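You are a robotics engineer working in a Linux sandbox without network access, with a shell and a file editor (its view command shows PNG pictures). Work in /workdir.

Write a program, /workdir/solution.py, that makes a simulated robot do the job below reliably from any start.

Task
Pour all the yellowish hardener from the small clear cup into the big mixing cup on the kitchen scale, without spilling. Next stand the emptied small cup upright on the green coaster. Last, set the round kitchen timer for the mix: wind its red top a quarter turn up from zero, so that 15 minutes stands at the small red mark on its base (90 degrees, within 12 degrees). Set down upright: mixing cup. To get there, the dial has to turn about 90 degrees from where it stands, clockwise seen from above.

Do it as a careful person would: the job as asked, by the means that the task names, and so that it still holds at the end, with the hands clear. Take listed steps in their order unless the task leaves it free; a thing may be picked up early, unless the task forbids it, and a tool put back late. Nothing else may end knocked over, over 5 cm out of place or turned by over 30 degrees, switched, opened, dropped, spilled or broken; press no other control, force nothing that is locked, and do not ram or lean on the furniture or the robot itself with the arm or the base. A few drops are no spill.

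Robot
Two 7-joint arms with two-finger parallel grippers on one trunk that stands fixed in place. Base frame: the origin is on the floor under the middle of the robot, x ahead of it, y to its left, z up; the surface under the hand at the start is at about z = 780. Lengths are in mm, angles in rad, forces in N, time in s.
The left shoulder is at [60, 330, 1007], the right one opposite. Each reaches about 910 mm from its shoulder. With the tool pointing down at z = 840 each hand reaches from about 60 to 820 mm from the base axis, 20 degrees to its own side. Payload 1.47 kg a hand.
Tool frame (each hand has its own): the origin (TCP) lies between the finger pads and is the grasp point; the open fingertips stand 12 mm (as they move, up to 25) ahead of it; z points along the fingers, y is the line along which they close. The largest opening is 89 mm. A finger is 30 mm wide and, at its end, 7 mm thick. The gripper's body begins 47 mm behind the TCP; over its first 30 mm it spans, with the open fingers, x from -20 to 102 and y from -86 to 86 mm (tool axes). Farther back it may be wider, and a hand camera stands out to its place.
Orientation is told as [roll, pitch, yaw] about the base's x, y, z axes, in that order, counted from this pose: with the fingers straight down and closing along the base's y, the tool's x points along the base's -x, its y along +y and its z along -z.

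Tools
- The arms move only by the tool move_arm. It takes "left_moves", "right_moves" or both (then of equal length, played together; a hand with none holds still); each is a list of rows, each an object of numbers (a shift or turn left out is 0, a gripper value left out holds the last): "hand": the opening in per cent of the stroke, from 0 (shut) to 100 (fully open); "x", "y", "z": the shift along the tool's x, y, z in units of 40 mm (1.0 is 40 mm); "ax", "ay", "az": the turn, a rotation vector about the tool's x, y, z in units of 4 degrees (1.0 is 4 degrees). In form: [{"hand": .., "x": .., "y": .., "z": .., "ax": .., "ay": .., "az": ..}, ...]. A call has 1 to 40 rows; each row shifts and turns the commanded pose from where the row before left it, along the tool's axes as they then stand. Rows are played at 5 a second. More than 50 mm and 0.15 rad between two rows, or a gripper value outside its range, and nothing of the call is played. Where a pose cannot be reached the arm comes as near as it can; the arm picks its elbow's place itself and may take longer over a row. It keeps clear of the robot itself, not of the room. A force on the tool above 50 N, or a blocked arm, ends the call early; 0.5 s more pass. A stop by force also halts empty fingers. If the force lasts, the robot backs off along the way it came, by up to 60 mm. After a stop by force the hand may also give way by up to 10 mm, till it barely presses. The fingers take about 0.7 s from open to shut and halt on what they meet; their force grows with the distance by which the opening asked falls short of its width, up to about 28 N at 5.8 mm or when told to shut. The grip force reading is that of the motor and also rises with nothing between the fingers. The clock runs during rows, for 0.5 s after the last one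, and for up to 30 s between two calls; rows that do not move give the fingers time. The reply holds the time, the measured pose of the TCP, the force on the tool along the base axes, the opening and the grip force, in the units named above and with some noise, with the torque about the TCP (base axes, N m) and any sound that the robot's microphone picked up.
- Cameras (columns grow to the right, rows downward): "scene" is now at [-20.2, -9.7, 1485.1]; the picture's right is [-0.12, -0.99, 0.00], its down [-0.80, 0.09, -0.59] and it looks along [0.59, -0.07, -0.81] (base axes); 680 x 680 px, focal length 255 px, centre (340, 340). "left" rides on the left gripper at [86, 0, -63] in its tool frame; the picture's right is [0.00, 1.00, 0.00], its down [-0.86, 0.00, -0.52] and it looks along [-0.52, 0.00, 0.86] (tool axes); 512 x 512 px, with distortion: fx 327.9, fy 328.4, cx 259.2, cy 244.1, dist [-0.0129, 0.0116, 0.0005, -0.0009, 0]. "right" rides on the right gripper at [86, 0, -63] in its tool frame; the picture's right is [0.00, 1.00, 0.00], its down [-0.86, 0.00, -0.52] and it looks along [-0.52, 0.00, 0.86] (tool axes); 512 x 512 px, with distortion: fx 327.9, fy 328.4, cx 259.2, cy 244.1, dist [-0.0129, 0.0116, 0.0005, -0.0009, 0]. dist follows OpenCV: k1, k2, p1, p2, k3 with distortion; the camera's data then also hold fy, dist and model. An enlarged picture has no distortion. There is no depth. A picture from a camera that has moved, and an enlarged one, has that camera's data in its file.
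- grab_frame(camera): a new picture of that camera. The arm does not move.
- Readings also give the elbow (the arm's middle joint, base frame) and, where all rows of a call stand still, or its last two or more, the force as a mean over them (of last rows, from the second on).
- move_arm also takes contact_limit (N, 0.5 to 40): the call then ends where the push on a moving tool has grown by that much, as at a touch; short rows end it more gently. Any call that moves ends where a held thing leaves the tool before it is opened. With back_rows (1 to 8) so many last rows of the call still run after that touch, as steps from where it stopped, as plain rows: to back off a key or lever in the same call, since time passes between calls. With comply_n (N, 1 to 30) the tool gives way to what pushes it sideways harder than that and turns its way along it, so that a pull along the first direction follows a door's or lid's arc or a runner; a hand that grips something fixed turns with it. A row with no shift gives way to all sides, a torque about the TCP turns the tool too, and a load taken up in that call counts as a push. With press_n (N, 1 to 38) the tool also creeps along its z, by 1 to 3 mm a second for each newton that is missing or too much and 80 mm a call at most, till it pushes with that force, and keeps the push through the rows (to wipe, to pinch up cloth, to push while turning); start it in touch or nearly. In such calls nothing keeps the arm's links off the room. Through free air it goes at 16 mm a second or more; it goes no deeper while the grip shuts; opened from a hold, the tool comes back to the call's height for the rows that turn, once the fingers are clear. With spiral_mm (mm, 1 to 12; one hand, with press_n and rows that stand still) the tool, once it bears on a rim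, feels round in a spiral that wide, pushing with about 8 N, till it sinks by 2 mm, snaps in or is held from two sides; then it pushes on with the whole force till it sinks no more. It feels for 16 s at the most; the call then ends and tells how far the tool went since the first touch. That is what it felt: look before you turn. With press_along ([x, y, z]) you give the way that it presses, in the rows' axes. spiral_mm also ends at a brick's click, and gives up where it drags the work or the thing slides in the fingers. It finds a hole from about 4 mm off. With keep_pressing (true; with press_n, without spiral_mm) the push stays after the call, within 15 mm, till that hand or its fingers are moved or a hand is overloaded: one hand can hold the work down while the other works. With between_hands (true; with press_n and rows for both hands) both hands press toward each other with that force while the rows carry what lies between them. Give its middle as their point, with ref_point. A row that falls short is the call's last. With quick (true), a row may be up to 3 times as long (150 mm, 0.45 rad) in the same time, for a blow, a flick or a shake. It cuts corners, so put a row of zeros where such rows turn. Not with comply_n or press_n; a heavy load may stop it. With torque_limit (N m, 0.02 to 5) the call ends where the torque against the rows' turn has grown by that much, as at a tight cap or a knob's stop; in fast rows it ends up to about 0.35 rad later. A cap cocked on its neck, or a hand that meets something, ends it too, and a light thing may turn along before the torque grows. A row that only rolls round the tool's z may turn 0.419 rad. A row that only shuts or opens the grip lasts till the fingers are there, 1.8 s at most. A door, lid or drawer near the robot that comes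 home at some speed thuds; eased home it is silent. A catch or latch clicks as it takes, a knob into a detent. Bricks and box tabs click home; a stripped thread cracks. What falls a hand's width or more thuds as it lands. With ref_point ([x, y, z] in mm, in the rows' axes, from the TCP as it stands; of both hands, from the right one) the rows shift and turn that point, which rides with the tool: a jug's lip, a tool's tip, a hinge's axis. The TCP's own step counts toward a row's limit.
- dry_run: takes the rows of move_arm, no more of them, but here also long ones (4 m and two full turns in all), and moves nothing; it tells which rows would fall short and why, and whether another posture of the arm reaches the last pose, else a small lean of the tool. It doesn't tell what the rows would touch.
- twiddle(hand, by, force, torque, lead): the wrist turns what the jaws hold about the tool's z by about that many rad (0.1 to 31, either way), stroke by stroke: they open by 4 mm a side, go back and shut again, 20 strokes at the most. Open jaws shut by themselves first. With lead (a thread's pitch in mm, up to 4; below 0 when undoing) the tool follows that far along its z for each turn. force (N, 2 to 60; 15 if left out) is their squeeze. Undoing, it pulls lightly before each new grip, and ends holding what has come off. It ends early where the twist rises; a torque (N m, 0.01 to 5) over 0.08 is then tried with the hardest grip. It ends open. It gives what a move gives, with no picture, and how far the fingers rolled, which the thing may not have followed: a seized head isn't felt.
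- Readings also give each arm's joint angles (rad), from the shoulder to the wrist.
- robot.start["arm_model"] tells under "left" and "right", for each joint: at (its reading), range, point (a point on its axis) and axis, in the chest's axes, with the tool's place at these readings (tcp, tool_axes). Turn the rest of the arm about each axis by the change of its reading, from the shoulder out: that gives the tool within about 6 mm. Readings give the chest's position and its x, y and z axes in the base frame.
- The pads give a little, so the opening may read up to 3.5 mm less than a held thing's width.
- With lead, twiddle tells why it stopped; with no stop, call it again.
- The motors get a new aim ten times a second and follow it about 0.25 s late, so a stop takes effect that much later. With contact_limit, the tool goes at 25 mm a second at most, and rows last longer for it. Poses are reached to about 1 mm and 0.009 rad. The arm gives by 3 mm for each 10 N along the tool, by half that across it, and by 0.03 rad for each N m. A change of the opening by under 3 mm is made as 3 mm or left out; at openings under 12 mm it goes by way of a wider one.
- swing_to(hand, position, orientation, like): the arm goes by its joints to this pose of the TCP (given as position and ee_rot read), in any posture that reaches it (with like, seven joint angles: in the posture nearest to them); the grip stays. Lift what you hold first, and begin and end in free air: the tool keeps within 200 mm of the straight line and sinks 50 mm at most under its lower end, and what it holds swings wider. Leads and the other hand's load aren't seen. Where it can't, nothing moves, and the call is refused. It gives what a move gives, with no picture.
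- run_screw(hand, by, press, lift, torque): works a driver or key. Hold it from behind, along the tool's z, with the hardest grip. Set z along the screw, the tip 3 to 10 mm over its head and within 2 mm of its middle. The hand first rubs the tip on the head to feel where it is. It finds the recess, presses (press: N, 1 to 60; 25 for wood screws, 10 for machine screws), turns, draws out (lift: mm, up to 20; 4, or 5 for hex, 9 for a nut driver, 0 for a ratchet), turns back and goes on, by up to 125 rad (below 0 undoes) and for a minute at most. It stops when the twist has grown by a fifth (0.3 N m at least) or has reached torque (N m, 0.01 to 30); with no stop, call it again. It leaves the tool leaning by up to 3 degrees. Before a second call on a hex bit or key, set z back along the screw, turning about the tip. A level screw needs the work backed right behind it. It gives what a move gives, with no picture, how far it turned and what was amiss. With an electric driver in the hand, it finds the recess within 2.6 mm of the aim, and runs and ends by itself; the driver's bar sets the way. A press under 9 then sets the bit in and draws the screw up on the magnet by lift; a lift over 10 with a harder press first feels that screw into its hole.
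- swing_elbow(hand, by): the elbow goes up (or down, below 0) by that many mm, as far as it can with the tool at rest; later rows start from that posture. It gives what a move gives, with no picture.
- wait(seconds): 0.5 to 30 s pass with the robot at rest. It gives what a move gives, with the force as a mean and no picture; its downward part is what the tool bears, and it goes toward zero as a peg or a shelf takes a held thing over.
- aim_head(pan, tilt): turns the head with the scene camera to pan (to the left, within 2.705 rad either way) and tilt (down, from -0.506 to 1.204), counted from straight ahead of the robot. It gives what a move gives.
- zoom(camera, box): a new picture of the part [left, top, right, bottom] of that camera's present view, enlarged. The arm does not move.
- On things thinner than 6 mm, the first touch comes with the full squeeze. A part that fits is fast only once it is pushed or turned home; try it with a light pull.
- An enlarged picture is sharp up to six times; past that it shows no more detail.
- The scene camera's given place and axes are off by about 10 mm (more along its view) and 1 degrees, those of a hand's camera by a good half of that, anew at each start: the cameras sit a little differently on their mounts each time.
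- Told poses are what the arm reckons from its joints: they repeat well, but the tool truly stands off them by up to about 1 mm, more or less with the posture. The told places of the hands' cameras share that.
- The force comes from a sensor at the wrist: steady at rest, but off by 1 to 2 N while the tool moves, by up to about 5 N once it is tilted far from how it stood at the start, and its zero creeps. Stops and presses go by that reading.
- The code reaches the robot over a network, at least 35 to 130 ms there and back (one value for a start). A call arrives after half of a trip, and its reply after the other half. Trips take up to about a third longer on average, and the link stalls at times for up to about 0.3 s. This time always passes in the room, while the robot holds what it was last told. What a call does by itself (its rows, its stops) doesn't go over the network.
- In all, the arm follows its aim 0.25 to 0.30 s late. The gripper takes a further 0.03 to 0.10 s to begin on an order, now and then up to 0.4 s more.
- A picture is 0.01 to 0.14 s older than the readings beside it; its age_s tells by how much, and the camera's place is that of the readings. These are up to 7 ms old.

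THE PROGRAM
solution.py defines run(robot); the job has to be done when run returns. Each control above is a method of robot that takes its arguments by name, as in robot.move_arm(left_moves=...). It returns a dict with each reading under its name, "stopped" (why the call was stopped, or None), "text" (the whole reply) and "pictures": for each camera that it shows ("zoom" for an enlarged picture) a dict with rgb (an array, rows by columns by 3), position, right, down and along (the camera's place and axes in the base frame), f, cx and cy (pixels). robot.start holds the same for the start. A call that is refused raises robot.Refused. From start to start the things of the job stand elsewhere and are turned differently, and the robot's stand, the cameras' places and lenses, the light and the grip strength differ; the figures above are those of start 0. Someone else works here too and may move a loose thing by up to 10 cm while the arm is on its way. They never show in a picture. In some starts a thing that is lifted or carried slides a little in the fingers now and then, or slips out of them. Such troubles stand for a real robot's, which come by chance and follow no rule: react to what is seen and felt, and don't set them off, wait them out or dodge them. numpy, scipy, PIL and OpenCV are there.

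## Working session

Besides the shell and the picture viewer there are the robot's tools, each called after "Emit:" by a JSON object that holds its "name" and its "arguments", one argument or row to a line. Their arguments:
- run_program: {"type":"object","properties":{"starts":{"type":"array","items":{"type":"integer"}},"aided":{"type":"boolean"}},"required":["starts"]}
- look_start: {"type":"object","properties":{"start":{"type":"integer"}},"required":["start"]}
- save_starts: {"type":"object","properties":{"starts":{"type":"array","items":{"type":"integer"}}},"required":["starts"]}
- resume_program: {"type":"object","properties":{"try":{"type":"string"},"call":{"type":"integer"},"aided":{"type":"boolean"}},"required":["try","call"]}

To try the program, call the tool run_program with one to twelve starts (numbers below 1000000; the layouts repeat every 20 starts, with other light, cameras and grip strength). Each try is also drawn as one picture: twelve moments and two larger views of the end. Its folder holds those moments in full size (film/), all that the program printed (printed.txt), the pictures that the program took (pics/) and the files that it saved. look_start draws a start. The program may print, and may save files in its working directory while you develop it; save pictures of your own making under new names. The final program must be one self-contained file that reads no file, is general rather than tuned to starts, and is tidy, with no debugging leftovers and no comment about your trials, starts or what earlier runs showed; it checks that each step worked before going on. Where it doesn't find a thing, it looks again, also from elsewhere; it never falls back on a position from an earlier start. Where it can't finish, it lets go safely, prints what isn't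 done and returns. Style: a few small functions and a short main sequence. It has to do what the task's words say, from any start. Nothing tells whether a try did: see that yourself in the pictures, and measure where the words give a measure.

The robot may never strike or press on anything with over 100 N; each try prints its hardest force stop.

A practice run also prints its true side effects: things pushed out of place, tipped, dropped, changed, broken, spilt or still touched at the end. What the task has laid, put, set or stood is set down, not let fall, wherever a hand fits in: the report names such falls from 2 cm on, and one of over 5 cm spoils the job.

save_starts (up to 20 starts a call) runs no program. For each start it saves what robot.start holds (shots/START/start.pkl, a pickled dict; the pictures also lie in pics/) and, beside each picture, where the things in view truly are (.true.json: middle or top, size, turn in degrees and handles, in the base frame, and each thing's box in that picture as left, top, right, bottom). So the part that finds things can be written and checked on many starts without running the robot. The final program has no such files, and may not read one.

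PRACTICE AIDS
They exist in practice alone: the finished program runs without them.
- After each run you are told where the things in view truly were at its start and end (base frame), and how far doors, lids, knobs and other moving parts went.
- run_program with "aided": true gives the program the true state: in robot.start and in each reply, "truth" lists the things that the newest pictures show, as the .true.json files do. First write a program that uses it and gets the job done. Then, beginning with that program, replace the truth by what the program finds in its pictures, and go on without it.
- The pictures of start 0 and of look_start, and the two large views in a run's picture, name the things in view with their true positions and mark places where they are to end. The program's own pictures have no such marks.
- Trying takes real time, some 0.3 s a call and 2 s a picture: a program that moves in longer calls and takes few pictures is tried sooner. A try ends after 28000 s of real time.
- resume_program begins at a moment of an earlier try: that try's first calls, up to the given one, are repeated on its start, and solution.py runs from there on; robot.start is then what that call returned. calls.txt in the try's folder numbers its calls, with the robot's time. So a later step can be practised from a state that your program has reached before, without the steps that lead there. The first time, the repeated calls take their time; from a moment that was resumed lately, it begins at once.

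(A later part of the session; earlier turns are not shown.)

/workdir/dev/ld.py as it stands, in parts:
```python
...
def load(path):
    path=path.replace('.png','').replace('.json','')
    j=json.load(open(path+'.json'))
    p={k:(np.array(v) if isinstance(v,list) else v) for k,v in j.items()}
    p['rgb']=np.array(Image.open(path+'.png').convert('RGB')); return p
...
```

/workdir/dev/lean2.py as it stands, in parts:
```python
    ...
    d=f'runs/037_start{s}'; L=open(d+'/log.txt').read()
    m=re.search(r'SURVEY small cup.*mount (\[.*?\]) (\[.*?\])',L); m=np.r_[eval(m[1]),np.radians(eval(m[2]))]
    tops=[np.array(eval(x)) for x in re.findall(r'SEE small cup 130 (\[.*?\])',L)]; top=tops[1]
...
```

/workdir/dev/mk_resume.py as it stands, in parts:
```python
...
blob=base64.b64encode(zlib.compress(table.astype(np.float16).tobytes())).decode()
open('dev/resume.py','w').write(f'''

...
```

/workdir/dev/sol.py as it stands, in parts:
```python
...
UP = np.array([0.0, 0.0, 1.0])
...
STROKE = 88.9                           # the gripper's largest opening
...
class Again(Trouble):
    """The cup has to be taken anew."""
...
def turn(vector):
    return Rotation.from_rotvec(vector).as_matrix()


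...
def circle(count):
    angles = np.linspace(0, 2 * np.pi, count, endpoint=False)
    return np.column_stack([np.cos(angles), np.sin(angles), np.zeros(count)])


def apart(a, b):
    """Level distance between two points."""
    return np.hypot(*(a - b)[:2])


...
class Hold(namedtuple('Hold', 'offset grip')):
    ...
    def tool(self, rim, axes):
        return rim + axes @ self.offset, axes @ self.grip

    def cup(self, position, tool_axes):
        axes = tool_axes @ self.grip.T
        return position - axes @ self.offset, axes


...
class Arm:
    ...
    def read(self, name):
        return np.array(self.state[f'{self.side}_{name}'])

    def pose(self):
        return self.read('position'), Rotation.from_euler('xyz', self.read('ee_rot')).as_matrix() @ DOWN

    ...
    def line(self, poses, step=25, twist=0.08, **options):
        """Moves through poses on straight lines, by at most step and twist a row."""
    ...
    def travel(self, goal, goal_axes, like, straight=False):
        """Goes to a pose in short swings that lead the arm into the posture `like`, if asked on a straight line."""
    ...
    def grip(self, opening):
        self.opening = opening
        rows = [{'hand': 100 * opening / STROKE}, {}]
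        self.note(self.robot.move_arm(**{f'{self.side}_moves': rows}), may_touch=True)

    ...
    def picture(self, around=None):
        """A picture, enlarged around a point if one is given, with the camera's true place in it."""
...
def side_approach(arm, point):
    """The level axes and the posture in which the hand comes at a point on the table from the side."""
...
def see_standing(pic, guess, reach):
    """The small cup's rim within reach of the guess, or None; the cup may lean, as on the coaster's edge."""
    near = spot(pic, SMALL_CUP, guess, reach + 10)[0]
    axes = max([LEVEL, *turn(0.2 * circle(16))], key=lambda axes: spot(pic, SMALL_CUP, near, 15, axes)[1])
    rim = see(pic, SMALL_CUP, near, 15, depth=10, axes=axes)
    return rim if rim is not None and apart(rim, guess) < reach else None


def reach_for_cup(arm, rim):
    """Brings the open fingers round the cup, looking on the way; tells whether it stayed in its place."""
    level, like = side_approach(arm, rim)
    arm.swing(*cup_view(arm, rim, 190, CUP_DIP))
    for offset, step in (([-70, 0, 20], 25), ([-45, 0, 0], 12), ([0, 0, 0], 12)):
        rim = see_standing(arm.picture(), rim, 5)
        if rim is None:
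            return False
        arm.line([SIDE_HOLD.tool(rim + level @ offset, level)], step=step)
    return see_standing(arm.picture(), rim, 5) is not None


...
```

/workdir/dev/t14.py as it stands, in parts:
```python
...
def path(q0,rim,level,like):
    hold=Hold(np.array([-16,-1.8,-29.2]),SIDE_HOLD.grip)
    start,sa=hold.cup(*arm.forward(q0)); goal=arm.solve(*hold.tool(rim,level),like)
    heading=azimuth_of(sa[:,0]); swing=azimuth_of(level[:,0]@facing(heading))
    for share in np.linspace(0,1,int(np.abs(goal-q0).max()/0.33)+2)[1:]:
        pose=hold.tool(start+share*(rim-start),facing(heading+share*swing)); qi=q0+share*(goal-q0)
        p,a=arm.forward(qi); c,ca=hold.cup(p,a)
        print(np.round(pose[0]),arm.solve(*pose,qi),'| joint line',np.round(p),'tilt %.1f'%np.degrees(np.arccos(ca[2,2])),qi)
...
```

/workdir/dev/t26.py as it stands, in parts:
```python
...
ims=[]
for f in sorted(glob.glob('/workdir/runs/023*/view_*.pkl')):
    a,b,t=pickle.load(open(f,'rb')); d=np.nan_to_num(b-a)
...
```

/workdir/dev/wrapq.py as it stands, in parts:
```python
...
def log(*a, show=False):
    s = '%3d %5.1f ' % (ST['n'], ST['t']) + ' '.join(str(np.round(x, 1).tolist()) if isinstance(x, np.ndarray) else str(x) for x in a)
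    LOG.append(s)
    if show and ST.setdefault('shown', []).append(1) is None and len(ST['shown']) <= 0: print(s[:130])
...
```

Emit:
{"name": "run_program", "arguments": {
  "starts": [0,2,16,3,9,13],
  "aided": true
}}

```text
start 0: the program ran to its end; ended at 226 s after 189 calls; force stops 0; side effects: none; picture: runs/039_start0/film.png
truly, at the start (base frame, mm): small mixing cup middle [294.0, 117.0, 825.0], turned -168.0 degrees; mixing cup middle [799.0, 135.0, 882.0], turned 75.0 degrees; resin coaster middle [267.0, -35.0, 784.0], turned 167.0 degrees; dial middle [261.0, -160.0, 828.0], turned to 0.0 degrees (shut 0.0, open 355.0)
truly, at the end (base frame, mm): small mixing cup middle [279.0, -97.0, 831.0], turned -164.0 degrees; mixing cup middle [799.0, 135.0, 882.0], turned 75.0 degrees; resin coaster middle [267.0, -35.0, 784.0], turned 167.0 degrees; dial middle [260.0, -163.0, 828.0], turned to 0.0 degrees (shut 0.0, open 355.0); kitchen timer middle [260.0, -163.0, 797.0], turned 57.0 degrees; glove box middle [597.0, -156.0, 812.0], turned -98.0 degrees
truly, parts that move: dial turns from 0 (shut) to 355 (open) degrees: 0 at the start, 0 to 0 on the way, 0 at the end; power key slides from 0 (shut) to 2 (open) mm: -0 at the start, -0 to -0 on the way, -0 at the end; tare key slides from 0 (shut) to 2 (open) mm: -0 at the start, -0 to -0 on the way, -0 at the end
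 51  47.8 STOP stopped in row 2 (left hand): the held thing left th
 97 114.7 EDGE -81 54
102 122.5 SEE small cup 40 None score 0.14 err None 0.0s
Once more: the cup does not stand on the coaster.
118 138.7 FALLEN [264.0, -78.0, 820.0] upright [282.6, -103.5, 873.5] None 0.00 true [279.0, -95.0, 832.0] 14
138 161.7 SEE small cup 15 None score 0.45 err None 0.1s
Not done: stand the small cup on the coaster, set the timer (the small cup could not be gripped).
slides 0

start 2: the program ran to its end; ended at 214 s after 181 calls; force stops 0; side effects: none; picture: runs/039_start2/film.png
truly, at the start (base frame, mm): small mixing cup middle [224.0, 263.0, 825.0], turned -83.0 degrees; mixing cup middle [799.0, 135.0, 882.0], turned 75.0 degrees; resin coaster middle [331.0, 113.0, 784.0], turned 107.0 degrees; dial middle [427.0, -5.0, 828.0], turned to 0.0 degrees (shut 0.0, open 355.0); kitchen timer middle [427.0, -5.0, 797.0], turned 96.0 degrees
truly, at the end (base frame, mm): small mixing cup middle [331.0, 114.0, 834.0], turned -81.0 degrees; mixing cup middle [799.0, 135.0, 882.0], turned 75.0 degrees; resin coaster middle [331.0, 113.0, 784.0], turned 107.0 degrees; dial middle [427.0, -5.0, 828.0], turned to 0.0 degrees (shut 0.0, open 355.0)
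truly, parts that move: dial turns from 0 (shut) to 355 (open) degrees: 0 at the start, 0 to 0 on the way, 0 at the end; power key slides from 0 (shut) to 2 (open) mm: -0 at the start, -0 to -0 on the way, -0 at the end; tare key slides from 0 (shut) to 2 (open) mm: -0 at the start, -0 to -0 on the way, -0 at the end
 98 121.3 EDGE 120 54
103 129.1 SEE small cup 40 None score 0.14 err None 0.0s
Once more: the cup does not stand on the coaster.
120 146.5 FALLEN [297.0, 147.0, 820.0] upright [295.5, 181.9, 868.7] None 0.00 true [300.0, 170.0, 831.0] 13
slides 0

start 16: the program ran to its end; ended at 209 s after 177 calls; force stops 0; side effects: none; picture: runs/039_start16/film.png
truly, at the start (base frame, mm): small mixing cup middle [359.0, 275.0, 825.0], turned -66.0 degrees; mixing cup middle [799.0, 185.0, 882.0], turned 75.0 degrees; resin coaster middle [367.0, 13.0, 784.0], turned -166.0 degrees; dial middle [322.0, -120.0, 828.0], turned to 0.0 degrees (shut 0.0, open 355.0)
truly, at the end (base frame, mm): small mixing cup middle [368.0, 10.0, 834.0], turned -76.0 degrees; mixing cup middle [799.0, 185.0, 882.0], turned 75.0 degrees; resin coaster middle [367.0, 12.0, 784.0], turned -166.0 degrees; dial middle [322.0, -120.0, 828.0], turned to 0.0 degrees (shut 0.0, open 355.0)
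truly, parts that move: dial turns from 0 (shut) to 355 (open) degrees: 0 at the start, 0 to 0 on the way, 0 at the end; power key slides from 0 (shut) to 2 (open) mm: -0 at the start, -0 to -0 on the way, -0 at the end; tare key slides from 0 (shut) to 2 (open) mm: -0 at the start, -0 to -0 on the way, -0 at the end
 96 114.5 EDGE 308 56
101 122.4 SEE small cup 40 None score 0.20 err None 0.0s
Once more: the cup does not stand on the coaster.
117 138.6 FALLEN [405.0, -39.0, 820.0] upright [413.3, -45.6, 873.5] None 0.00 true [409.0, -37.0, 831.0] 13
slides 0

start 3: the program ran to its end; ended at 198 s after 179 calls; force stops 0; side effects: none; picture: runs/039_start3/film.png
truly, at the start (base frame, mm): small mixing cup middle [452.0, 260.0, 825.0], turned -3.0 degrees; mixing cup middle [849.0, 135.0, 882.0], turned 75.0 degrees; resin coaster middle [302.0, 238.0, 784.0], turned 98.0 degrees; dial middle [342.0, -302.0, 828.0], turned to 0.0 degrees (shut 0.0, open 355.0)
truly, at the end (base frame, mm): small mixing cup middle [301.0, 239.0, 834.0], turned -38.0 degrees; mixing cup middle [849.0, 135.0, 882.0], turned 75.0 degrees; resin coaster middle [302.0, 238.0, 784.0], turned 98.0 degrees; dial middle [342.0, -302.0, 828.0], turned to 0.0 degrees (shut 0.0, open 355.0); kitchen timer middle [342.0, -302.0, 797.0], turned 66.0 degrees
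truly, parts that move: dial turns from 0 (shut) to 355 (open) degrees: 0 at the start, 0 to 0 on the way, 0 at the end; power key slides from 0 (shut) to 2 (open) mm: -0 at the start, -0 to -0 on the way, -0 at the end; tare key slides from 0 (shut) to 2 (open) mm: -0 at the start, -0 to -0 on the way, -0 at the end
 52  48.1 STOP stopped in row 3 (left hand): the held thing left th
Once more: stopped in row 3 (left hand): the held thing left the tool; the commanded pose is now the measured one.
 59  53.0 SEE small cup 15 None score 0.44 err None 0.1s
 65  58.3 SEE small cup 15 None score 0.51 err None 0.1s
 95 109.7 EDGE 132 59
100 117.2 SEE small cup 40 None score 0.16 err None 0.0s
Once more: the cup does not stand on the coaster.
117 133.7 FALLEN [267.0, 270.0, 820.0] upright [252.3, 295.3, 869.5] None 0.00 true [258.0, 289.0, 830.0] 12
slides 1

start 9: the program ran to its end; ended at 204 s after 178 calls; force stops 0; side effects: none; picture: runs/039_start9/film.png
truly, at the start (base frame, mm): small mixing cup middle [313.0, 132.0, 825.0], turned -83.0 degrees; mixing cup middle [849.0, 85.0, 882.0], turned 75.0 degrees; resin coaster middle [311.0, -31.0, 784.0], turned -14.0 degrees; dial middle [487.0, -282.0, 828.0], turned to 0.0 degrees (shut 0.0, open 355.0)
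truly, at the end (base frame, mm): small mixing cup middle [311.0, -30.0, 834.0], turned -58.0 degrees; mixing cup middle [849.0, 85.0, 882.0], turned 75.0 degrees; resin coaster middle [311.0, -31.0, 784.0], turned -14.0 degrees; dial middle [487.0, -282.0, 828.0], turned to 0.0 degrees (shut 0.0, open 355.0); kitchen timer middle [487.0, -282.0, 797.0], turned 18.0 degrees
truly, parts that move: dial turns from 0 (shut) to 355 (open) degrees: 0 at the start, 0 to 0 on the way, 0 at the end; power key slides from 0 (shut) to 2 (open) mm: -0 at the start, -0 to -0 on the way, -0 at the end; tare key slides from 0 (shut) to 2 (open) mm: -0 at the start, -0 to -0 on the way, -0 at the end
 98 112.8 EDGE 348 51
103 120.5 SEE small cup 40 None score 0.10 err None 0.0s
Once more: the cup does not stand on the coaster.
119 136.6 FALLEN [372.0, -36.0, 820.0] upright [384.8, -37.4, 872.5] None 0.00 true [374.0, -37.0, 831.0] 14
141 163.8 MOVED small mixing cup [374.0, -37.0, 831.0] [376.0, -39.0, 831.0] tilt 13
slides 0

start 13: the program ran to its end; ended at 210 s after 178 calls; force stops 0; side effects: none; picture: runs/039_start13/film.png
truly, at the start (base frame, mm): small mixing cup middle [374.0, 223.0, 825.0], turned 131.0 degrees; mixing cup middle [849.0, 135.0, 882.0], turned 75.0 degrees; resin coaster middle [355.0, -55.0, 784.0], turned 51.0 degrees; dial middle [360.0, -253.0, 828.0], turned to 0.0 degrees (shut 0.0, open 355.0)
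truly, at the end (base frame, mm): small mixing cup middle [354.0, -55.0, 834.0], turned 111.0 degrees; mixing cup middle [849.0, 135.0, 882.0], turned 75.0 degrees; resin coaster middle [355.0, -56.0, 784.0], turned 51.0 degrees; dial middle [360.0, -253.0, 828.0], turned to 0.0 degrees (shut 0.0, open 355.0); kitchen timer middle [360.0, -253.0, 797.0], turned -90.0 degrees
truly, parts that move: dial turns from 0 (shut) to 355 (open) degrees: 0 at the start, 0 to 0 on the way, 0 at the end; power key slides from 0 (shut) to 2 (open) mm: -0 at the start, -0 to -0 on the way, -0 at the end; tare key slides from 0 (shut) to 2 (open) mm: -0 at the start, -0 to -0 on the way, -0 at the end
 53  49.8 STOP stopped in row 3 (left hand): the held thing left th
Once more: stopped in row 3 (left hand): the held thing left the tool; the commanded pose is now the measured one.
 80  97.8 SLID [9.0, 1.0, -5.0] tilt 4 [848.0, 188.0, 1131.0]
 97 115.0 EDGE 116 51
102 123.3 SEE small cup 40 None score 0.12 err None 0.0s
Once more: the cup does not stand on the coaster.
118 141.2 FALLEN [306.0, 3.0, 820.0] upright [322.2, 14.8, 870.6] None 0.00 true [329.0, 3.0, 831.0] 14
slides 1
```

```bash
cd /workdir && cp dev/final_v6.py solution.py; for s in 0 3 13 2; do echo == $s; grep -E "^ (4[6-9]|5[0-9]) " runs/039_start$s/log.txt | grep -vE "swing_to|foot|SEE" | sed 's/ q \[.*//' | cut -c1-130; done; grep -l "left th" runs/0[23]*/log.txt | while read f; do echo $f $(grep "left th" $f | awk '{print $1}'); done | tr '\n' ';'; echo; echo == 0; sed -n '/^130/,$p' runs/039_start0/log.txt | grep -vE "swing_to|foot" | sed 's/ q \[.*//' | cut -c1-130 | head -24
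```

```text
== 0
 47  42.6 move_arm left [298.3, 126.5, 836.2] w 86.0 g 0.1 F [-0.2, 0.5, 0.3]
 48  43.6 move_arm left [298.3, 126.5, 836.2] w 82.9 g 0.2 F [-0.2, 0.3, 0.3]
 49  44.6 move_arm left [298.3, 126.5, 836.2] w 78.7 g 0.1 F [-0.3, 0.6, 0.4]
 50  45.6 move_arm left [298.2, 126.5, 836.2] w 75.9 g 0.2 F [-0.3, 0.5, 0.2]
 51  47.8 move_arm left [298.5, 127.2, 835.5] w 73.9 g 4.9 F [-0.5, 0.4, 0.3]
 51  47.8 STOP stopped in row 2 (left hand): the held thing left th
 52  49.3 move_arm left [298.5, 127.5, 835.8] w 72.5 g 11.6 F [-0.3, 0.3, 0.4]
 53  50.5 move_arm left [298.3, 126.6, 855.8] w 72.5 g 11.5 F [-0.6, 0.4, -1.0]
 54  50.5 HOLD [-13.0, -1.4, -29.3] [-0.8, 0.3, 0.0] true [-3.3, 0.4, 15.8] 0
 55  53.1 move_arm left [298.1, 126.6, 935.9] w 72.5 g 11.6 F [-0.4, 0.5, -0.8]
 58  54.1 HEAD mixing cup [801.0, 138.0, 964.0] 0.54 err [2.0, 3.0, 0.0]
== 3
 47  43.0 move_arm left [448.4, 266.7, 835.9] w 86.0 g 0.1 F [0.4, -0.4, -0.1]
 48  44.0 move_arm left [448.5, 266.7, 835.9] w 82.8 g 0.0 F [0.5, -0.3, -0.1]
 49  45.0 move_arm left [448.5, 266.7, 835.9] w 78.9 g 0.0 F [0.4, -0.3, -0.3]
 50  46.0 move_arm left [448.5, 266.7, 835.9] w 76.0 g 0.0 F [0.4, -0.1, 0.0]
 51  47.0 move_arm left [448.3, 266.9, 836.2] w 73.6 g 10.6 F [0.3, 0.3, 1.1]
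 52  48.1 move_arm left [449.4, 266.4, 855.6] w 76.3 g 8.5 F [0.2, 0.0, -0.1]
 52  48.1 STOP stopped in row 3 (left hand): the held thing left th
 55  49.2 HEAD mixing cup [874.0, 112.0, 964.0] 0.39 err [25.0, -23.0, 0.0]
 56  50.5 move_arm left [449.3, 266.2, 929.6] w 75.7 g 10.5 F [-0.2, -0.2, -1.2]
 59  53.0 HOLD [-9.5, 0.0, -32.0] [0.0, 0.0, 0.0] true [-19.5, -0.6, 23.6] 1
== 13
 46  43.0 move_arm left [370.4, 232.0, 836.6] w 88.8 g 0.2 F [-0.6, 0.8, 0.4]
 48  44.6 move_arm left [370.3, 232.3, 836.7] w 86.0 g 0.1 F [-0.8, 0.9, 0.3]
 49  45.6 move_arm left [370.3, 232.3, 836.7] w 82.8 g 0.1 F [-0.7, 0.9, 0.3]
 50  46.7 move_arm left [370.3, 232.3, 836.7] w 78.8 g 0.1 F [-0.8, 0.8, 0.1]
 51  47.7 move_arm left [370.3, 232.3, 836.7] w 76.0 g 0.1 F [-0.7, 0.9, 0.3]
 52  48.8 move_arm left [370.3, 232.4, 837.0] w 73.6 g 9.1 F [-1.0, 1.3, 1.0]
 53  49.8 move_arm left [370.3, 231.5, 854.9] w 74.0 g 4.7 F [-0.6, 0.9, 0.2]
 53  49.8 STOP stopped in row 3 (left hand): the held thing left th
 56  50.9 HEAD mixing cup [845.0, 148.0, 964.0] 0.41 err [-4.0, 13.0, 0.0]
 57  52.6 move_arm left [370.3, 231.3, 930.9] w 74.0 g 4.0 F [-0.8, 1.0, -0.8]
== 2
 47  45.7 move_arm left [223.9, 273.1, 837.6] w 86.1 g 0.0 F [1.1, 0.4, -2.8]
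 48  46.7 move_arm left [223.9, 273.2, 837.6] w 82.9 g 0.0 F [1.1, 0.4, -3.0]
 49  47.8 move_arm left [223.9, 273.1, 837.6] w 78.8 g 0.1 F [1.2, 0.5, -2.8]
 50  48.9 move_arm left [223.9, 273.2, 837.6] w 75.9 g 0.3 F [1.3, 0.5, -2.8]
 51  50.5 move_arm left [223.9, 273.4, 837.8] w 74.5 g 3.9 F [1.1, 0.4, -3.0]
 52  52.3 move_arm left [224.0, 273.4, 837.8] w 72.8 g 11.9 F [0.9, 0.3, -2.9]
 53  53.6 move_arm left [224.1, 272.7, 857.5] w 72.8 g 11.9 F [1.0, 0.4, -4.1]
 54  53.6 HOLD [-12.3, 0.0, -29.7] [-0.0, 0.0, -0.0] true [-5.4, -0.3, 15.6] 0
 55  55.9 move_arm left [224.3, 272.8, 937.5] w 72.8 g 11.6 F [1.0, 0.3, -4.2]
 58  57.0 HEAD mixing cup [790.0, 105.0, 964.0] 0.93 err [-9.0, -30.0, 0.0]
runs/022_start13/log.txt 176 226;runs/022_start14/log.txt 169 198 217 224 260;runs/022_start8/log.txt 252;runs/023_start6/log.txt 114;runs/024_start11/log.txt 156;runs/024_start12/log.txt 150;runs/024_start2/log.txt 157;runs/027_start41/log.txt 119;runs/027_start42/log.txt 119;runs/027_start50/log.txt 202;runs/028_start74/log.txt 66;runs/037_start7/log.txt 91;runs/038_start18/log.txt 98;runs/039_start0/log.txt 51;runs/039_start13/log.txt 53;runs/039_start3/log.txt 52;
== 0
130 153.6 move_arm left [399.8, 199.9, 1106.8] w 88.8 g 0.0 F [-0.5, 0.5, 0.4]
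132 155.7 SEE small cup 130 [281.7, -104.0, 869.7] score 0.95 err [2.7, -9.0, -15.3] 0.3s
134 158.3 SEE small cup 15 [283.3, -106.3, 870.2] score 0.95 err [4.3, -11.3, -14.8] 0.2s
135 160.0 move_arm left [304.6, -29.3, 857.0] w 88.8 g 0.1 F [-1.0, 0.5, 0.4]
136 160.0 SEE small cup 15 [283.8, -107.7, 869.2] score 0.64 err [4.8, -12.7, -15.8] 0.2s
137 161.7 move_arm left [297.8, -55.8, 837.2] w 88.8 g 0.1 F [-1.3, 1.0, 0.3]
138 161.7 SEE small cup 15 None score 0.45 err None 0.1s
139 163.1 move_arm left [298.1, -55.7, 837.6] w 88.8 g 0.0 F [-0.7, 0.5, 0.4]
140 165.9 move_arm left [317.8, 11.4, 918.0] w 88.8 g 0.2 F [-0.4, 0.4, 0.4]
142 168.2 SEE small cup 130 [282.0, -103.7, 869.6] score 0.97 err [3.0, -8.7, -15.4] 0.3s
144 170.8 SEE small cup 15 [283.1, -106.6, 870.2] score 0.92 err [4.1, -11.6, -14.8] 0.2s
145 172.6 move_arm left [304.7, -29.9, 857.5] w 88.8 g 0.0 F [-0.3, 0.4, 0.4]
146 172.6 SEE small cup 15 [283.8, -107.6, 869.3] score 0.64 err [4.8, -12.6, -15.7] 0.2s
147 174.3 move_arm left [298.3, -55.0, 837.7] w 88.8 g 0.0 F [-0.5, 0.8, 0.4]
148 174.3 SEE small cup 15 [284.3, -106.4, 870.3] score 0.82 err [5.3, -11.4, -14.7] 0.2s
149 176.2 move_arm left [286.9, -97.3, 839.0] w 88.8 g 0.0 F [-0.2, 0.9, 1.9]
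150 176.2 SEE small cup 15 [283.6, -93.1, 872.1] score 0.93 err [4.6, 1.9, -12.9] 0.2s
151 177.8 move_arm left [286.7, -97.0, 838.8] w 88.8 g 0.1 F [-0.5, 0.7, 1.4]
152 180.6 move_arm left [305.0, -30.0, 918.4] w 88.8 g 0.0 F [-0.6, 0.5, 0.3]
154 182.9 SEE small cup 130 [282.2, -104.6, 869.0] score 0.93 err [3.2, -9.6, -16.0] 0.3s
156 185.6 SEE small cup 15 [283.1, -108.1, 868.8] score 0.95 err [4.1, -13.1, -16.2] 0.2s
157 187.3 move_arm left [304.7, -31.7, 856.4] w 88.8 g 0.0 F [-0.4, 0.6, 0.3]
158 187.3 SEE small cup 15 [284.3, -109.4, 868.0] score 0.61 err [5.3, -14.4, -17.0] 0.2s
159 189.1 move_arm left [299.1, -57.6, 835.8] w 88.8 g 0.2 F [-0.2, 0.6, 0.6]
```

```bash
cd /workdir && python - <<'EOF'
import glob,re
for f in sorted(glob.glob('runs/0[23][0-9]_*/log.txt')):
    if int(f[5:8])<24: continue
    L=open(f).read().split('\n'); out=[];on=False
    for l in L:
        m=re.search(r'move_arm left .* w ([\d.]+) g ([\d.]+)',l)
        if m and float(m[1])<77: on=True
        if on and m: out.append(f'{m[1]}/{m[2]}')
        if on and 'STOP' in l: out.append('STOP')
        if on and 'HEAD' in l: break
    print(f[5:-8],' '.join(out))
EOF
```

```text
024_start11 76.0/0.0 74.8/3.8 73.2/9.3 73.2/9.5 73.2/9.2
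024_start12 76.0/0.0 74.4/3.9 72.8/11.5 72.8/11.0 72.8/11.3
024_start16 76.0/0.5 74.8/3.3 73.2/10.6 72.8/10.8 72.8/10.1
024_start2 75.9/0.1 73.8/5.4 72.8/11.4 72.8/12.1 72.8/12.4
025_start20 75.9/0.6 74.8/4.6 73.6/9.5 73.6/9.3 73.6/9.3
025_start21 75.9/0.3 76.4/0.1 72.4/9.0 72.4/9.7 72.4/9.3
025_start22 76.2/0.2 73.9/4.7 73.0/12.6 73.0/11.4 73.0/11.9
025_start23 75.9/0.0 74.3/3.9 73.1/8.9 73.1/8.6 73.1/9.0
025_start24 76.0/0.1 74.1/5.4 73.2/10.2 73.2/10.0 72.8/8.9
025_start25 76.0/0.1 74.1/3.3 72.9/8.8 72.9/8.8 72.5/8.6
025_start26 75.9/0.1 74.4/3.0 72.8/9.6 74.4/0.8 71.9/15.5 71.9/15.4
025_start27 76.2/0.2 74.2/3.1 73.0/11.1 73.3/12.7 72.3/10.5
025_start28 76.0/0.1 74.9/3.9 73.4/9.9 73.1/9.3 73.1/9.9
025_start29 76.0/0.4 74.4/3.0 72.8/11.1 72.8/10.5 72.8/10.4
027_start41 76.2/0.0 73.6/1.4 72.3/8.5 72.0/8.3 72.0/8.9
027_start42 75.9/0.0 74.4/4.4 73.2/9.8 73.2/9.1 73.2/9.2
027_start43 75.9/0.2 74.0/4.9 72.9/11.6 72.9/11.8 72.9/11.5
027_start45 76.0/0.0 74.3/2.9 72.8/9.0 72.8/9.2 72.8/9.3
027_start46 75.9/0.0 74.4/2.8 72.8/9.5 72.8/9.3 72.8/8.8
027_start50 76.0/0.2 73.9/5.4 72.8/11.9 72.8/11.7 72.8/11.9
028_start62 76.0/0.0 74.4/5.1 72.8/11.4 72.8/11.1 72.8/11.9
028_start67 76.0/0.1 74.5/3.5 73.3/9.1 73.3/8.3 73.3/8.1
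028_start74 76.0/0.0 71.2/21.5 73.2/10.1 STOP
028_start77 75.9/0.1 74.5/3.4 73.2/9.5 73.2/8.5 73.2/9.0
036_start30442 75.6/0.0 73.5/2.6 72.0/8.7 72.0/8.7 72.0/9.1
037_start0 75.9/0.1 73.9/3.3 72.8/11.8 72.5/11.3 72.5/10.8
037_start11 76.0/0.0 74.8/4.6 73.5/9.8 73.2/9.4 73.2/8.9
037_start16 76.0/0.2 74.5/4.8 73.2/9.5 73.2/9.5 73.2/9.8
037_start2 75.9/0.0 74.5/5.7 72.8/13.2 72.8/13.0 72.8/12.9
037_start5 76.0/0.1 74.4/3.3 72.8/8.9 72.8/9.5 72.8/9.4
037_start7 76.0/0.2 74.5/2.8 72.6/10.9 72.6/11.0 72.6/10.4
038_start0 75.9/0.3 73.9/5.9 72.8/12.0 72.8/11.3 72.8/11.4
038_start11 76.0/0.3 74.8/4.0 73.5/9.0 73.2/9.6 73.2/9.4
038_start16 76.0/0.1 74.5/3.8 73.2/8.9 72.8/9.1 72.8/9.7
038_start18 76.0/0.1 74.1/2.4 72.6/10.9 72.6/9.3 72.6/9.0
038_start2 75.9/0.0 74.5/5.7 72.8/12.5 72.8/11.9 72.8/12.2
038_start5 76.0/0.2 74.4/3.4 72.8/9.2 72.8/9.7 72.4/7.4
039_start0 75.9/0.2 73.9/4.9 STOP 72.5/11.6 72.5/11.5 72.5/11.6
039_start13 76.0/0.1 73.6/9.1 74.0/4.7 STOP
039_start16 76.0/0.3 74.5/3.9 72.8/9.6 72.8/8.5 72.8/9.7
039_start2 75.9/0.3 74.5/3.9 72.8/11.9 72.8/11.9 72.8/11.6
039_start3 76.0/0.0 73.6/10.6 76.3/8.5 STOP
039_start9 76.0/0.1 74.9/4.1 73.1/9.1 73.1/9.3 73.1/9.4
```

```bash
cd /workdir && python - <<'EOF'
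import glob,re
for f in sorted(glob.glob('runs/0[123][0-9]_*/log.txt')):
    if int(f[5:8])<17: continue
    L=open(f).read().split('\n'); seq=[];on=False
    for l in L:
        if 'HEAD mixing' in l: on=True
        if on and ('changed by' in l or 'the force on the tool' in l or 'DROP' in l or 'FALLEN' in l): break
        m=re.search(r'^ *(\d+) .*(move_arm|swing_to) left .* w ([\d.]+) g ([\d.]+)',l)
        if on and m: seq.append((int(m[1]),float(m[3]),float(m[4])))
    weak=[i for i,s in enumerate(seq) if s[2]<6.5]
    if weak:
        i=weak[0]; print(f[5:-8],'n',seq[i][0],' '.join(f'{s[1]:.0f}/{s[2]:.0f}' for s in seq[max(i-1,0):i+16]))
EOF
```

```text
017_start8 n 67 71/12 66/0 89/0 89/0 89/0 89/0 89/0 89/0 89/0 89/0 89/0 89/0
019_start5 n 73 70/10 66/1 89/0 89/0 89/0 89/0 89/0 89/0 89/0 89/0 89/0 89/0 89/0 89/0 89/0 89/0
020_start13 n 70 72/15 72/0 68/0 65/0 62/0 58/0 55/0 52/0 48/0 88/0 88/0 88/0 88/0 88/0 88/0 88/0
020_start14 n 70 71/16 71/0 67/0 64/0 61/0 57/0 54/0 51/0 47/0 89/0 89/0 89/0 89/0 89/0 89/0 89/0
020_start18 n 70 71/15 71/0 68/0 64/0 62/0 58/0 54/0 52/0 48/0 88/0 88/0 88/0 88/0 88/0 88/0 88/0 88/0
020_start5 n 69 71/13 70/0 67/0 64/0 60/0 57/0 54/0 51/0 47/0 89/0 89/0 89/0 89/0 89/0 89/0 89/0
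020_start7 n 72 70/18 70/0 67/0 63/0 60/0 57/0 54/0 50/0 47/0 89/0 89/0 89/0 89/0 89/0 89/0 89/0
020_start8 n 69 72/14 72/0 70/0 66/0 62/0 60/0 56/0 52/0 50/0 89/0 89/0 89/0 89/0 89/0 89/0 89/0
022_start13 n 112 71/5 71/5 71/5 71/5 71/5 71/5 71/5 71/5 71/5 71/4 71/4 69/12 69/11 69/11 69/12 69/12
022_start14 n 168 68/7 68/0 65/0 62/0 59/0 55/0 53/0 50/0 89/0 89/0 89/0 89/0 89/0 89/0 89/0 89/0 89/0
022_start17 n 134 71/7 71/3 69/10 68/9 68/9 68/9 68/6 68/6 68/6 68/6 68/5 68/5 68/6 68/6 68/6 68/6 68/4
022_start5 n 101 72/6 71/6 71/5 71/5 70/10 69/9 69/9 69/9 70/9 70/9 70/9 70/9 70/9 70/9 70/8 70/9
022_start7 n 125 71/7 71/6 71/6 70/12 70/12 70/12 70/13 70/12 70/13 70/12 70/12 70/12 70/12 70/12 70/13 70/12 70/12
022_start8 n 121 72/7 71/4 71/4 71/4 71/4 71/4 71/4 71/4 71/4 71/4 71/4 71/5 71/4 71/4 71/4 71/4 71/4
023_start1 n 67 72/7 72/4 72/5 72/6 72/6 72/6 71/5 70/1 67/1 65/6 65/6 65/7 63/0 60/0 56/0 52/0 50/0
023_start15 n 65 72/7 72/6 72/7 72/6 72/7 72/6 72/7 72/6 72/6 72/6
025_start20 n 76 73/7 72/6 72/6 72/6 72/6
025_start24 n 52 72/7 72/6 72/6 72/6 72/6 72/6 72/6 72/5 72/6 71/5 71/5 71/5 71/4 71/5 71/4 71/4 71/4
025_start25 n 75 72/7 72/5 72/6 71/5 71/5 71/4
025_start27 n 57 72/10 72/6 72/7 72/6 72/6 72/5 72/5 72/5 71/4 71/4 71/4 71/4 71/4 71/3
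027_start43 n 87 72/9 71/5 71/6 71/5 71/6 71/6
027_start50 n 83 72/8 72/6 72/7 71/4 71/5 74/1 72/18 72/18 72/18 72/17
028_start67 n 105 72/7 73/6 72/5 71/4 71/4 71/4 71/3 71/4 71/4 71/3 71/4 71/4 71/3 71/4 71/3
028_start74 n 70 74/6 74/6 74/6 74/6 74/6 74/7 74/6 74/6 74/6 74/6 74/6 74/6 74/6 74/6 74/6 74/6
028_start77 n 104 72/7 72/5 72/5 72/6 72/6 72/5 72/5 72/6 72/5 72/6 72/5 72/5 72/5 72/5 71/5
037_start7 n 91 73/10 68/0 65/0 62/0 59/0 56/0 53/0 50/0 89/0 89/0 89/0 89/0 89/0 89/0 89/0 89/0 89/0
038_start18 n 75 71/7 71/6 71/5 71/5 71/5 71/5 71/5 71/5 71/5 71/5 71/5 69/0 66/0 63/0 59/0 56/0 53/0
038_start5 n 72 72/7 72/5 72/5 72/5 72/5 72/5 72/5 71/5 71/4 71/5 71/4 71/4 71/4 71/4
039_start13 n 57 74/4 74/4 74/5 74/4 74/4 74/4 74/4 74/4 74/4 74/3 73/9 73/9 72/6 72/6 72/7 72/6
039_start3 n 85 75/9 75/6 75/7 75/6 75/7 75/6 75/7 74/5
```

```bash
cd /workdir && python - <<'EOF'
s=open('dev/sol.py').read()
for a,b in [("rows = [{'hand': 100 * opening / STROKE}, {}]","rows = [{'hand': 100 * opening / STROKE}] + [{}] * 5       # the still rows let the grip settle"),
 ("turn(0.2 * circle(16))","turn(0.23 * circle(16))"),
 ("    return see_standing(arm.picture(), rim, 5) is not None","    return see_standing(arm.picture(), rim - 5 * level[:, 0], 10) is not None")]:
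    assert s.count(a)==1,a
    s=s.replace(a,b)
open('dev/sol.py','w').write(s)
EOF
cat > dev/drop3.py <<'EOF'


# ======== dev only: lay the emptied cup down once, and grip it at an end ========
_loaded, _above = hover_coaster, grip_from_above
def grip_from_above(arm, points, heading):
    if len(points) > 1 and not ST.get('forced'):
        ST['forced'] = True; k = 1 + int(TR['resin coaster']['centre'][0]) % 2
        log('FORCED', k, show=True); points = [points[k]]
    _above(arm, points, heading)
def hover_coaster(arm, point):
    _loaded(arm, point)
    if ST.get('dropped'): return
    ST['dropped'] = True
    rng = np.random.default_rng(int(time.time() * 1000) % 2**31)
    far = [np.array(TR[n]['centre']) for n in ('resin coaster', 'dial') if n in TR]
    rims = [np.array([rng.uniform(360, 460), rng.uniform(0, 250), 930.]) for _ in range(12)]
    rim = max(rims, key=lambda r: min(apart(r, f) for f in far))
    level, like = side_approach(arm, rim)
    arm.travel(*arm.hold.tool(rim + 60 * UP, level), like)
    tip = rng.choice([-1.3, 1.3])
    p, a = arm.pose()
    arm.line([(p - 40 * UP, a @ turn([0, 0, tip]))])
    arm.hold = None; arm.grip(STROKE)
    arm.line([(p, a)])
    raise Again('test drop')
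def wind_timer(arm, cup): pass
EOF
cat dev/sol.py dev/wrap.py dev/drop3.py > solution.py
```

```text
(no output)
```

Emit:
{"name": "run_program", "arguments": {
  "starts": [0,3,5,9,13],
  "aided": true
}}

```text
start 0: the program ran to its end; ended at 222 s after 181 calls; force stops 0; side effects: none; picture: runs/040_start0/film.png
truly, at the start (base frame, mm): small mixing cup middle [294.0, 117.0, 825.0], turned -168.0 degrees; mixing cup middle [799.0, 135.0, 882.0], turned 75.0 degrees; resin coaster middle [267.0, -35.0, 784.0], turned 167.0 degrees; dial middle [261.0, -160.0, 828.0], turned to 0.0 degrees (shut 0.0, open 355.0)
truly, at the end (base frame, mm): small mixing cup middle [267.0, -35.0, 834.0], turned -88.0 degrees; mixing cup middle [799.0, 135.0, 882.0], turned 75.0 degrees; resin coaster middle [267.0, -35.0, 784.0], turned 167.0 degrees; dial middle [261.0, -160.0, 828.0], turned to 0.0 degrees (shut 0.0, open 355.0)
truly, parts that move: dial turns from 0 (shut) to 355 (open) degrees: 0 at the start, 0 to 0 on the way, 0 at the end; power key slides from 0 (shut) to 2 (open) mm: -0 at the start, -0 to -0 on the way, -0 at the end; tare key slides from 0 (shut) to 2 (open) mm: -0 at the start, -0 to -0 on the way, -0 at the end
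Once more: test drop.
114 143.2 FALLEN [399.0, 237.0, 820.0] upright [416.7, 234.7, 868.0] None 0.00 true [416.0, 234.0, 825.0] 0
130 160.8 MOVED small mixing cup [416.0, 234.0, 825.0] [453.0, 275.0, 825.0] tilt 0
130 160.8 SEE small cup 15 None score 0.04 err None 0.1s
147 184.4 STOP stopped in row 6 (left hand): the held thing left th
slides 0

start 3: the program ran to its end; ended at 288 s after 225 calls; force stops 0; side effects: none; picture: runs/040_start3/film.png
truly, at the start (base frame, mm): small mixing cup middle [452.0, 260.0, 825.0], turned -3.0 degrees; mixing cup middle [849.0, 135.0, 882.0], turned 75.0 degrees; resin coaster middle [302.0, 238.0, 784.0], turned 98.0 degrees; dial middle [342.0, -302.0, 828.0], turned to 0.0 degrees (shut 0.0, open 355.0)
truly, at the end (base frame, mm): small mixing cup middle [302.0, 239.0, 834.0], turned 58.0 degrees; mixing cup middle [849.0, 135.0, 882.0], turned 75.0 degrees; resin coaster middle [302.0, 238.0, 784.0], turned 98.0 degrees; dial middle [342.0, -302.0, 828.0], turned to 0.0 degrees (shut 0.0, open 355.0); kitchen timer middle [342.0, -302.0, 797.0], turned 66.0 degrees
truly, parts that move: dial turns from 0 (shut) to 355 (open) degrees: 0 at the start, 0 to 0 on the way, 0 at the end; power key slides from 0 (shut) to 2 (open) mm: -0 at the start, -0 to -0 on the way, -0 at the end; tare key slides from 0 (shut) to 2 (open) mm: -0 at the start, -0 to -0 on the way, -0 at the end
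 51  52.3 STOP stopped in row 6 (left hand): the held thing left th
Once more: test drop.
114 145.3 SEE small cup 15 None score 0.22 err None 0.1s
114 145.3 FALLEN [414.0, -108.0, 820.0] lying [417.0, -84.0, 815.3] 277 0.81 true [417.0, -83.0, 815.0] 85
116 148.7 SEE small cup 15 None score 0.27 err None 0.1s
116 148.7 FORCED 1
139 186.4 SEE small cup 15 None score 0.23 err None 0.1s
142 188.9 SEE small cup 15 None score 0.18 err None 0.1s
The cup was lowered all the way without a felt touch.
slides 1

start 5: the program ran to its end; ended at 289 s after 228 calls; force stops 0; side effects: none; picture: runs/040_start5/film.png
truly, at the start (base frame, mm): small mixing cup middle [423.0, 158.0, 825.0], turned -161.0 degrees; mixing cup middle [799.0, 85.0, 882.0], turned 75.0 degrees; resin coaster middle [234.0, 184.0, 784.0], turned 180.0 degrees; dial middle [283.0, -405.0, 828.0], turned to 0.0 degrees (shut 0.0, open 355.0)
truly, at the end (base frame, mm): small mixing cup middle [235.0, 184.0, 834.0], turned -151.0 degrees; mixing cup middle [799.0, 85.0, 882.0], turned 75.0 degrees; resin coaster middle [234.0, 184.0, 784.0], turned 180.0 degrees; dial middle [283.0, -405.0, 828.0], turned to 0.0 degrees (shut 0.0, open 355.0); kitchen timer middle [283.0, -405.0, 797.0], turned 50.0 degrees
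truly, parts that move: dial turns from 0 (shut) to 355 (open) degrees: 0 at the start, 0 to 0 on the way, 0 at the end; power key slides from 0 (shut) to 2 (open) mm: -0 at the start, -0 to -0 on the way, -0 at the end; tare key slides from 0 (shut) to 2 (open) mm: -0 at the start, -0 to -0 on the way, -0 at the end
Once more: test drop.
115 144.0 SEE small cup 15 None score 0.29 err None 0.1s
115 144.0 FALLEN [459.0, -60.0, 820.0] lying [480.0, -84.0, 815.3] 324 0.97 true [483.0, -84.0, 815.0] 85
117 146.2 SEE small cup 15 None score 0.26 err None 0.1s
117 146.2 FORCED 1
140 184.7 SEE small cup 15 None score 0.22 err None 0.1s
143 187.1 SEE small cup 15 None score 0.17 err None 0.1s
The cup was lowered all the way without a felt touch.
165 217.6 FALLEN [419.2, 166.7, 836.8] upright [418.9, 155.6, 868.7] None 0.00 true [420.0, 156.0, 825.0] 0
slides 2

start 9: the program ran to its end; ended at 210 s after 177 calls; force stops 0; side effects: none; picture: runs/040_start9/film.png
truly, at the start (base frame, mm): small mixing cup middle [313.0, 132.0, 825.0], turned -83.0 degrees; mixing cup middle [849.0, 85.0, 882.0], turned 75.0 degrees; resin coaster middle [311.0, -31.0, 784.0], turned -14.0 degrees; dial middle [487.0, -282.0, 828.0], turned to 0.0 degrees (shut 0.0, open 355.0)
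truly, at the end (base frame, mm): small mixing cup middle [311.0, -30.0, 834.0], turned -21.0 degrees; mixing cup middle [849.0, 85.0, 882.0], turned 75.0 degrees; resin coaster middle [311.0, -31.0, 784.0], turned -14.0 degrees; dial middle [487.0, -282.0, 828.0], turned to 0.0 degrees (shut 0.0, open 355.0); kitchen timer middle [487.0, -282.0, 797.0], turned 18.0 degrees
truly, parts that move: dial turns from 0 (shut) to 355 (open) degrees: 0 at the start, 0 to 0 on the way, 0 at the end; power key slides from 0 (shut) to 2 (open) mm: -0 at the start, -0 to -0 on the way, -0 at the end; tare key slides from 0 (shut) to 2 (open) mm: -0 at the start, -0 to -0 on the way, -0 at the end
Once more: test drop.
116 141.9 FALLEN [363.0, 228.0, 820.0] upright [360.6, 226.2, 868.7] None 0.00 true [359.0, 225.0, 825.0] 0
slides 0

start 13: the program ran to its end; ended at 288 s after 222 calls; force stops 0; side effects: none; picture: runs/040_start13/film.png
truly, at the start (base frame, mm): small mixing cup middle [374.0, 223.0, 825.0], turned 131.0 degrees; mixing cup middle [849.0, 135.0, 882.0], turned 75.0 degrees; resin coaster middle [355.0, -55.0, 784.0], turned 51.0 degrees; dial middle [360.0, -253.0, 828.0], turned to 0.0 degrees (shut 0.0, open 355.0)
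truly, at the end (base frame, mm): small mixing cup middle [355.0, -54.0, 834.0], turned 77.0 degrees; mixing cup middle [849.0, 135.0, 882.0], turned 75.0 degrees; resin coaster middle [355.0, -55.0, 784.0], turned 51.0 degrees; dial middle [360.0, -253.0, 828.0], turned to 0.0 degrees (shut 0.0, open 355.0); kitchen timer middle [360.0, -253.0, 797.0], turned -90.0 degrees
truly, parts that move: dial turns from 0 (shut) to 355 (open) degrees: 0 at the start, 0 to 0 on the way, 0 at the end; power key slides from 0 (shut) to 2 (open) mm: -0 at the start, -0 to -0 on the way, -0 at the end; tare key slides from 0 (shut) to 2 (open) mm: -0 at the start, -0 to -0 on the way, -0 at the end
Once more: test drop.
115 147.8 SEE small cup 15 None score 0.19 err None 0.1s
115 147.8 FALLEN [384.0, 141.0, 820.0] lying [393.0, 127.0, 815.3] 234 1.00 true [394.0, 126.0, 815.0] 85
117 151.6 SEE small cup 15 None score 0.26 err None 0.1s
117 151.6 FORCED 2
136 183.2 SEE small cup 15 None score 0.34 err None 0.1s
139 185.9 SEE small cup 15 None score 0.36 err None 0.1s
161 213.8 FALLEN [333.0, 276.0, 820.0] upright [369.6, 239.5, 868.1] None 0.00 true [372.0, 238.0, 825.0] 0
slides 2
```

```bash
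cd /workdir && for s in 0 3 5 9 13; do echo "== $s: $(grep -E '^ (4[89]|5[0-6]) .*move_arm' runs/040_start$s/log.txt | sed -E 's/^ *([0-9]+) +([0-9.]+) .* w ([0-9.]+) g ([0-9.]+).*/\2s \3\/\4;/' | tr '\n' ' ')"; done; grep -E "^14[4-9] .*move_arm" runs/040_start0/log.txt | sed 's/ q \[.*//'; grep -E "STOP|SURVEY" runs/037_start7/log.txt | head -3; sed -n 96,116p runs/037_start7/calls.txt | tr '\n' ';'; ls runs/037_start7/pics | grep zoom.png | head -3
python - <<'EOF'
import re,json,sys,numpy as np,base64,zlib,pickle,glob
from PIL import Image
sys.path.insert(0,'dev')
from sol import *
d='runs/037_start7'
L=open(d+'/log.txt').read()
m=re.search(r'SURVEY small cup.*mount (\[.*?\]) (\[.*?\])',L); m=np.r_[eval(m[1]),np.radians(eval(m[2]))]
table=pickle.load(open(sorted(glob.glob(d+'/view_*.pkl'))[0],'rb'))[0]
r=open('dev/resume.py').read()
r=re.sub(r'left.mount = np.array\(.*?\); left.free_place = np.array\(.*?\)',f'left.mount = np.array({m.tolist()}); left.free_place = np.array([223., 217., 838.])',r)
r=re.sub(r'b64decode\(".*?"\)',lambda _:'b64decode("%s")'%base64.b64encode(zlib.compress(table.astype(np.float16).tobytes())).decode(),r)
open('dev/resume7.py','w').write(r)
EOF
cat dev/sol.py dev/wrap.py dev/resume7.py > solution.py
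```

```text
== 0: 46.6s 82.9/0.0; 48.4s 78.7/0.0; 50.2s 75.9/0.1; 52.0s 73.9/5.8; 54.0s 72.8/11.7; 55.2s 72.5/11.4; 57.7s 72.5/11.4; 
== 3: 46.5s 82.8/0.1; 48.3s 78.9/0.0; 50.1s 76.0/0.0; 52.3s 74.5/7.4; 53.5s 74.5/4.1; 55.7s 74.5/4.0; 
== 5: 46.1s 86.0/0.0; 47.9s 82.8/0.0; 49.8s 78.8/0.0; 51.6s 76.0/0.2; 53.4s 74.4/3.4; 55.4s 72.8/9.6; 56.6s 72.8/8.7; 58.8s 72.8/8.4; 
== 9: 44.9s 86.0/0.1; 46.7s 82.8/0.1; 48.5s 78.8/0.0; 50.3s 76.0/0.2; 52.0s 74.5/3.8; 54.0s 73.1/9.6; 55.2s 73.1/8.8; 57.7s 73.1/9.6; 
== 13: 46.2s 86.0/0.0; 48.1s 82.8/0.0; 50.1s 78.8/0.1; 51.9s 76.0/0.1; 53.8s 74.0/2.8; 55.8s 72.5/10.6; 57.1s 72.0/10.0; 59.5s 72.0/9.4; 
144 179.0 move_arm left [450.3, 283.7, 836.3] w 82.9 g 0.0 F [-0.6, 0.6, 0.3]
145 180.8 move_arm left [450.3, 283.7, 836.3] w 78.7 g 0.1 F [-0.6, 0.6, 0.6]
146 182.6 move_arm left [450.3, 283.7, 836.3] w 75.6 g 0.1 F [-0.4, 0.7, 0.3]
147 184.4 move_arm left [450.2, 283.7, 835.7] w 73.9 g 1.5 F [-0.5, 0.6, 0.5]
148 186.4 move_arm left [450.1, 283.9, 836.0] w 72.5 g 9.4 F [-0.5, 0.7, 0.4]
149 187.6 move_arm left [450.1, 283.1, 855.5] w 72.0 g 9.0 F [-0.3, 0.8, 0.0]
 39  37.2 SURVEY small cup [224.3, 206.3, 868.2] err [1.3, -0.7, -1.8] mount [3.7, -1.4, -1.9] [0.0, 0.1, 0.0] dial 0.0
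 91 109.8 STOP stopped (left hand): the held thing left the tool; t
119 146.5 STOP stopped in row 18 (left hand): the force on the tool
96 115.8 s move_arm;97 116.9 s move_arm;98 118.3 s move_arm;99 119.4 s move_arm;100 120.6 s swing_to;101 121.7 s swing_to;102 122.9 s swing_to;103 124.1 s swing_to;104 125.2 s swing_to;105 126.4 s swing_to;106 127.6 s swing_to;107 128.8 s swing_to;108 130.0 s swing_to;109 131.2 s swing_to;110 132.1 s swing_to;111 133.2 s aim_head;112 133.3 s grab_frame;113 133.4 s zoom;114 136.2 s swing_to;115 136.3 s grab_frame;116 139.8 s swing_to;024_zoom.png
028_zoom.png
034_zoom.png
```

Emit:
{"name": "resume_program", "arguments": {
  "try": "037_start7",
  "call": 110,
  "aided": true
}}

```text
start 7: the program ran to its end; ended at 269 s after 102 calls; force stops 0; side effects: none; picture: runs/041_start7/film.png
truly, at the start (base frame, mm): small mixing cup middle [223.0, 207.0, 825.0], turned -1.0 degrees; mixing cup middle [799.0, 135.0, 882.0], turned 75.0 degrees; resin coaster middle [255.0, -90.0, 784.0], turned -40.0 degrees; dial middle [393.0, -126.0, 828.0], turned to 0.0 degrees (shut 0.0, open 355.0)
truly, at the end (base frame, mm): small mixing cup middle [255.0, -89.0, 834.0], turned 159.0 degrees; mixing cup middle [799.0, 135.0, 882.0], turned 75.0 degrees; resin coaster middle [255.0, -90.0, 784.0], turned -40.0 degrees; dial middle [394.0, -125.0, 828.0], turned to 89.7 degrees (shut 0.0, open 355.0); kitchen timer middle [394.0, -125.0, 797.0], turned -17.0 degrees; glove box middle [597.0, -156.0, 812.0], turned -98.0 degrees
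truly, parts that move: dial turns from 0 (shut) to 355 (open) degrees: 0 at the start, 0 to 91.9 on the way, 89.7 at the end; power key slides from 0 (shut) to 2 (open) mm: -0 at the start, -0 to -0 on the way, -0 at the end; tare key slides from 0 (shut) to 2 (open) mm: -0 at the start, -0 to -0 on the way, -0 at the end
  7 139.0 SEE small cup 15 None score 0.20 err None 0.0s
  7 139.0 FALLEN [291.0, 156.0, 820.0] lying [280.0, 167.0, 815.3] 96 0.98 true [279.0, 165.0, 815.0] 85
  9 143.9 SEE small cup 15 None score 0.28 err None 0.1s
slides 0
```

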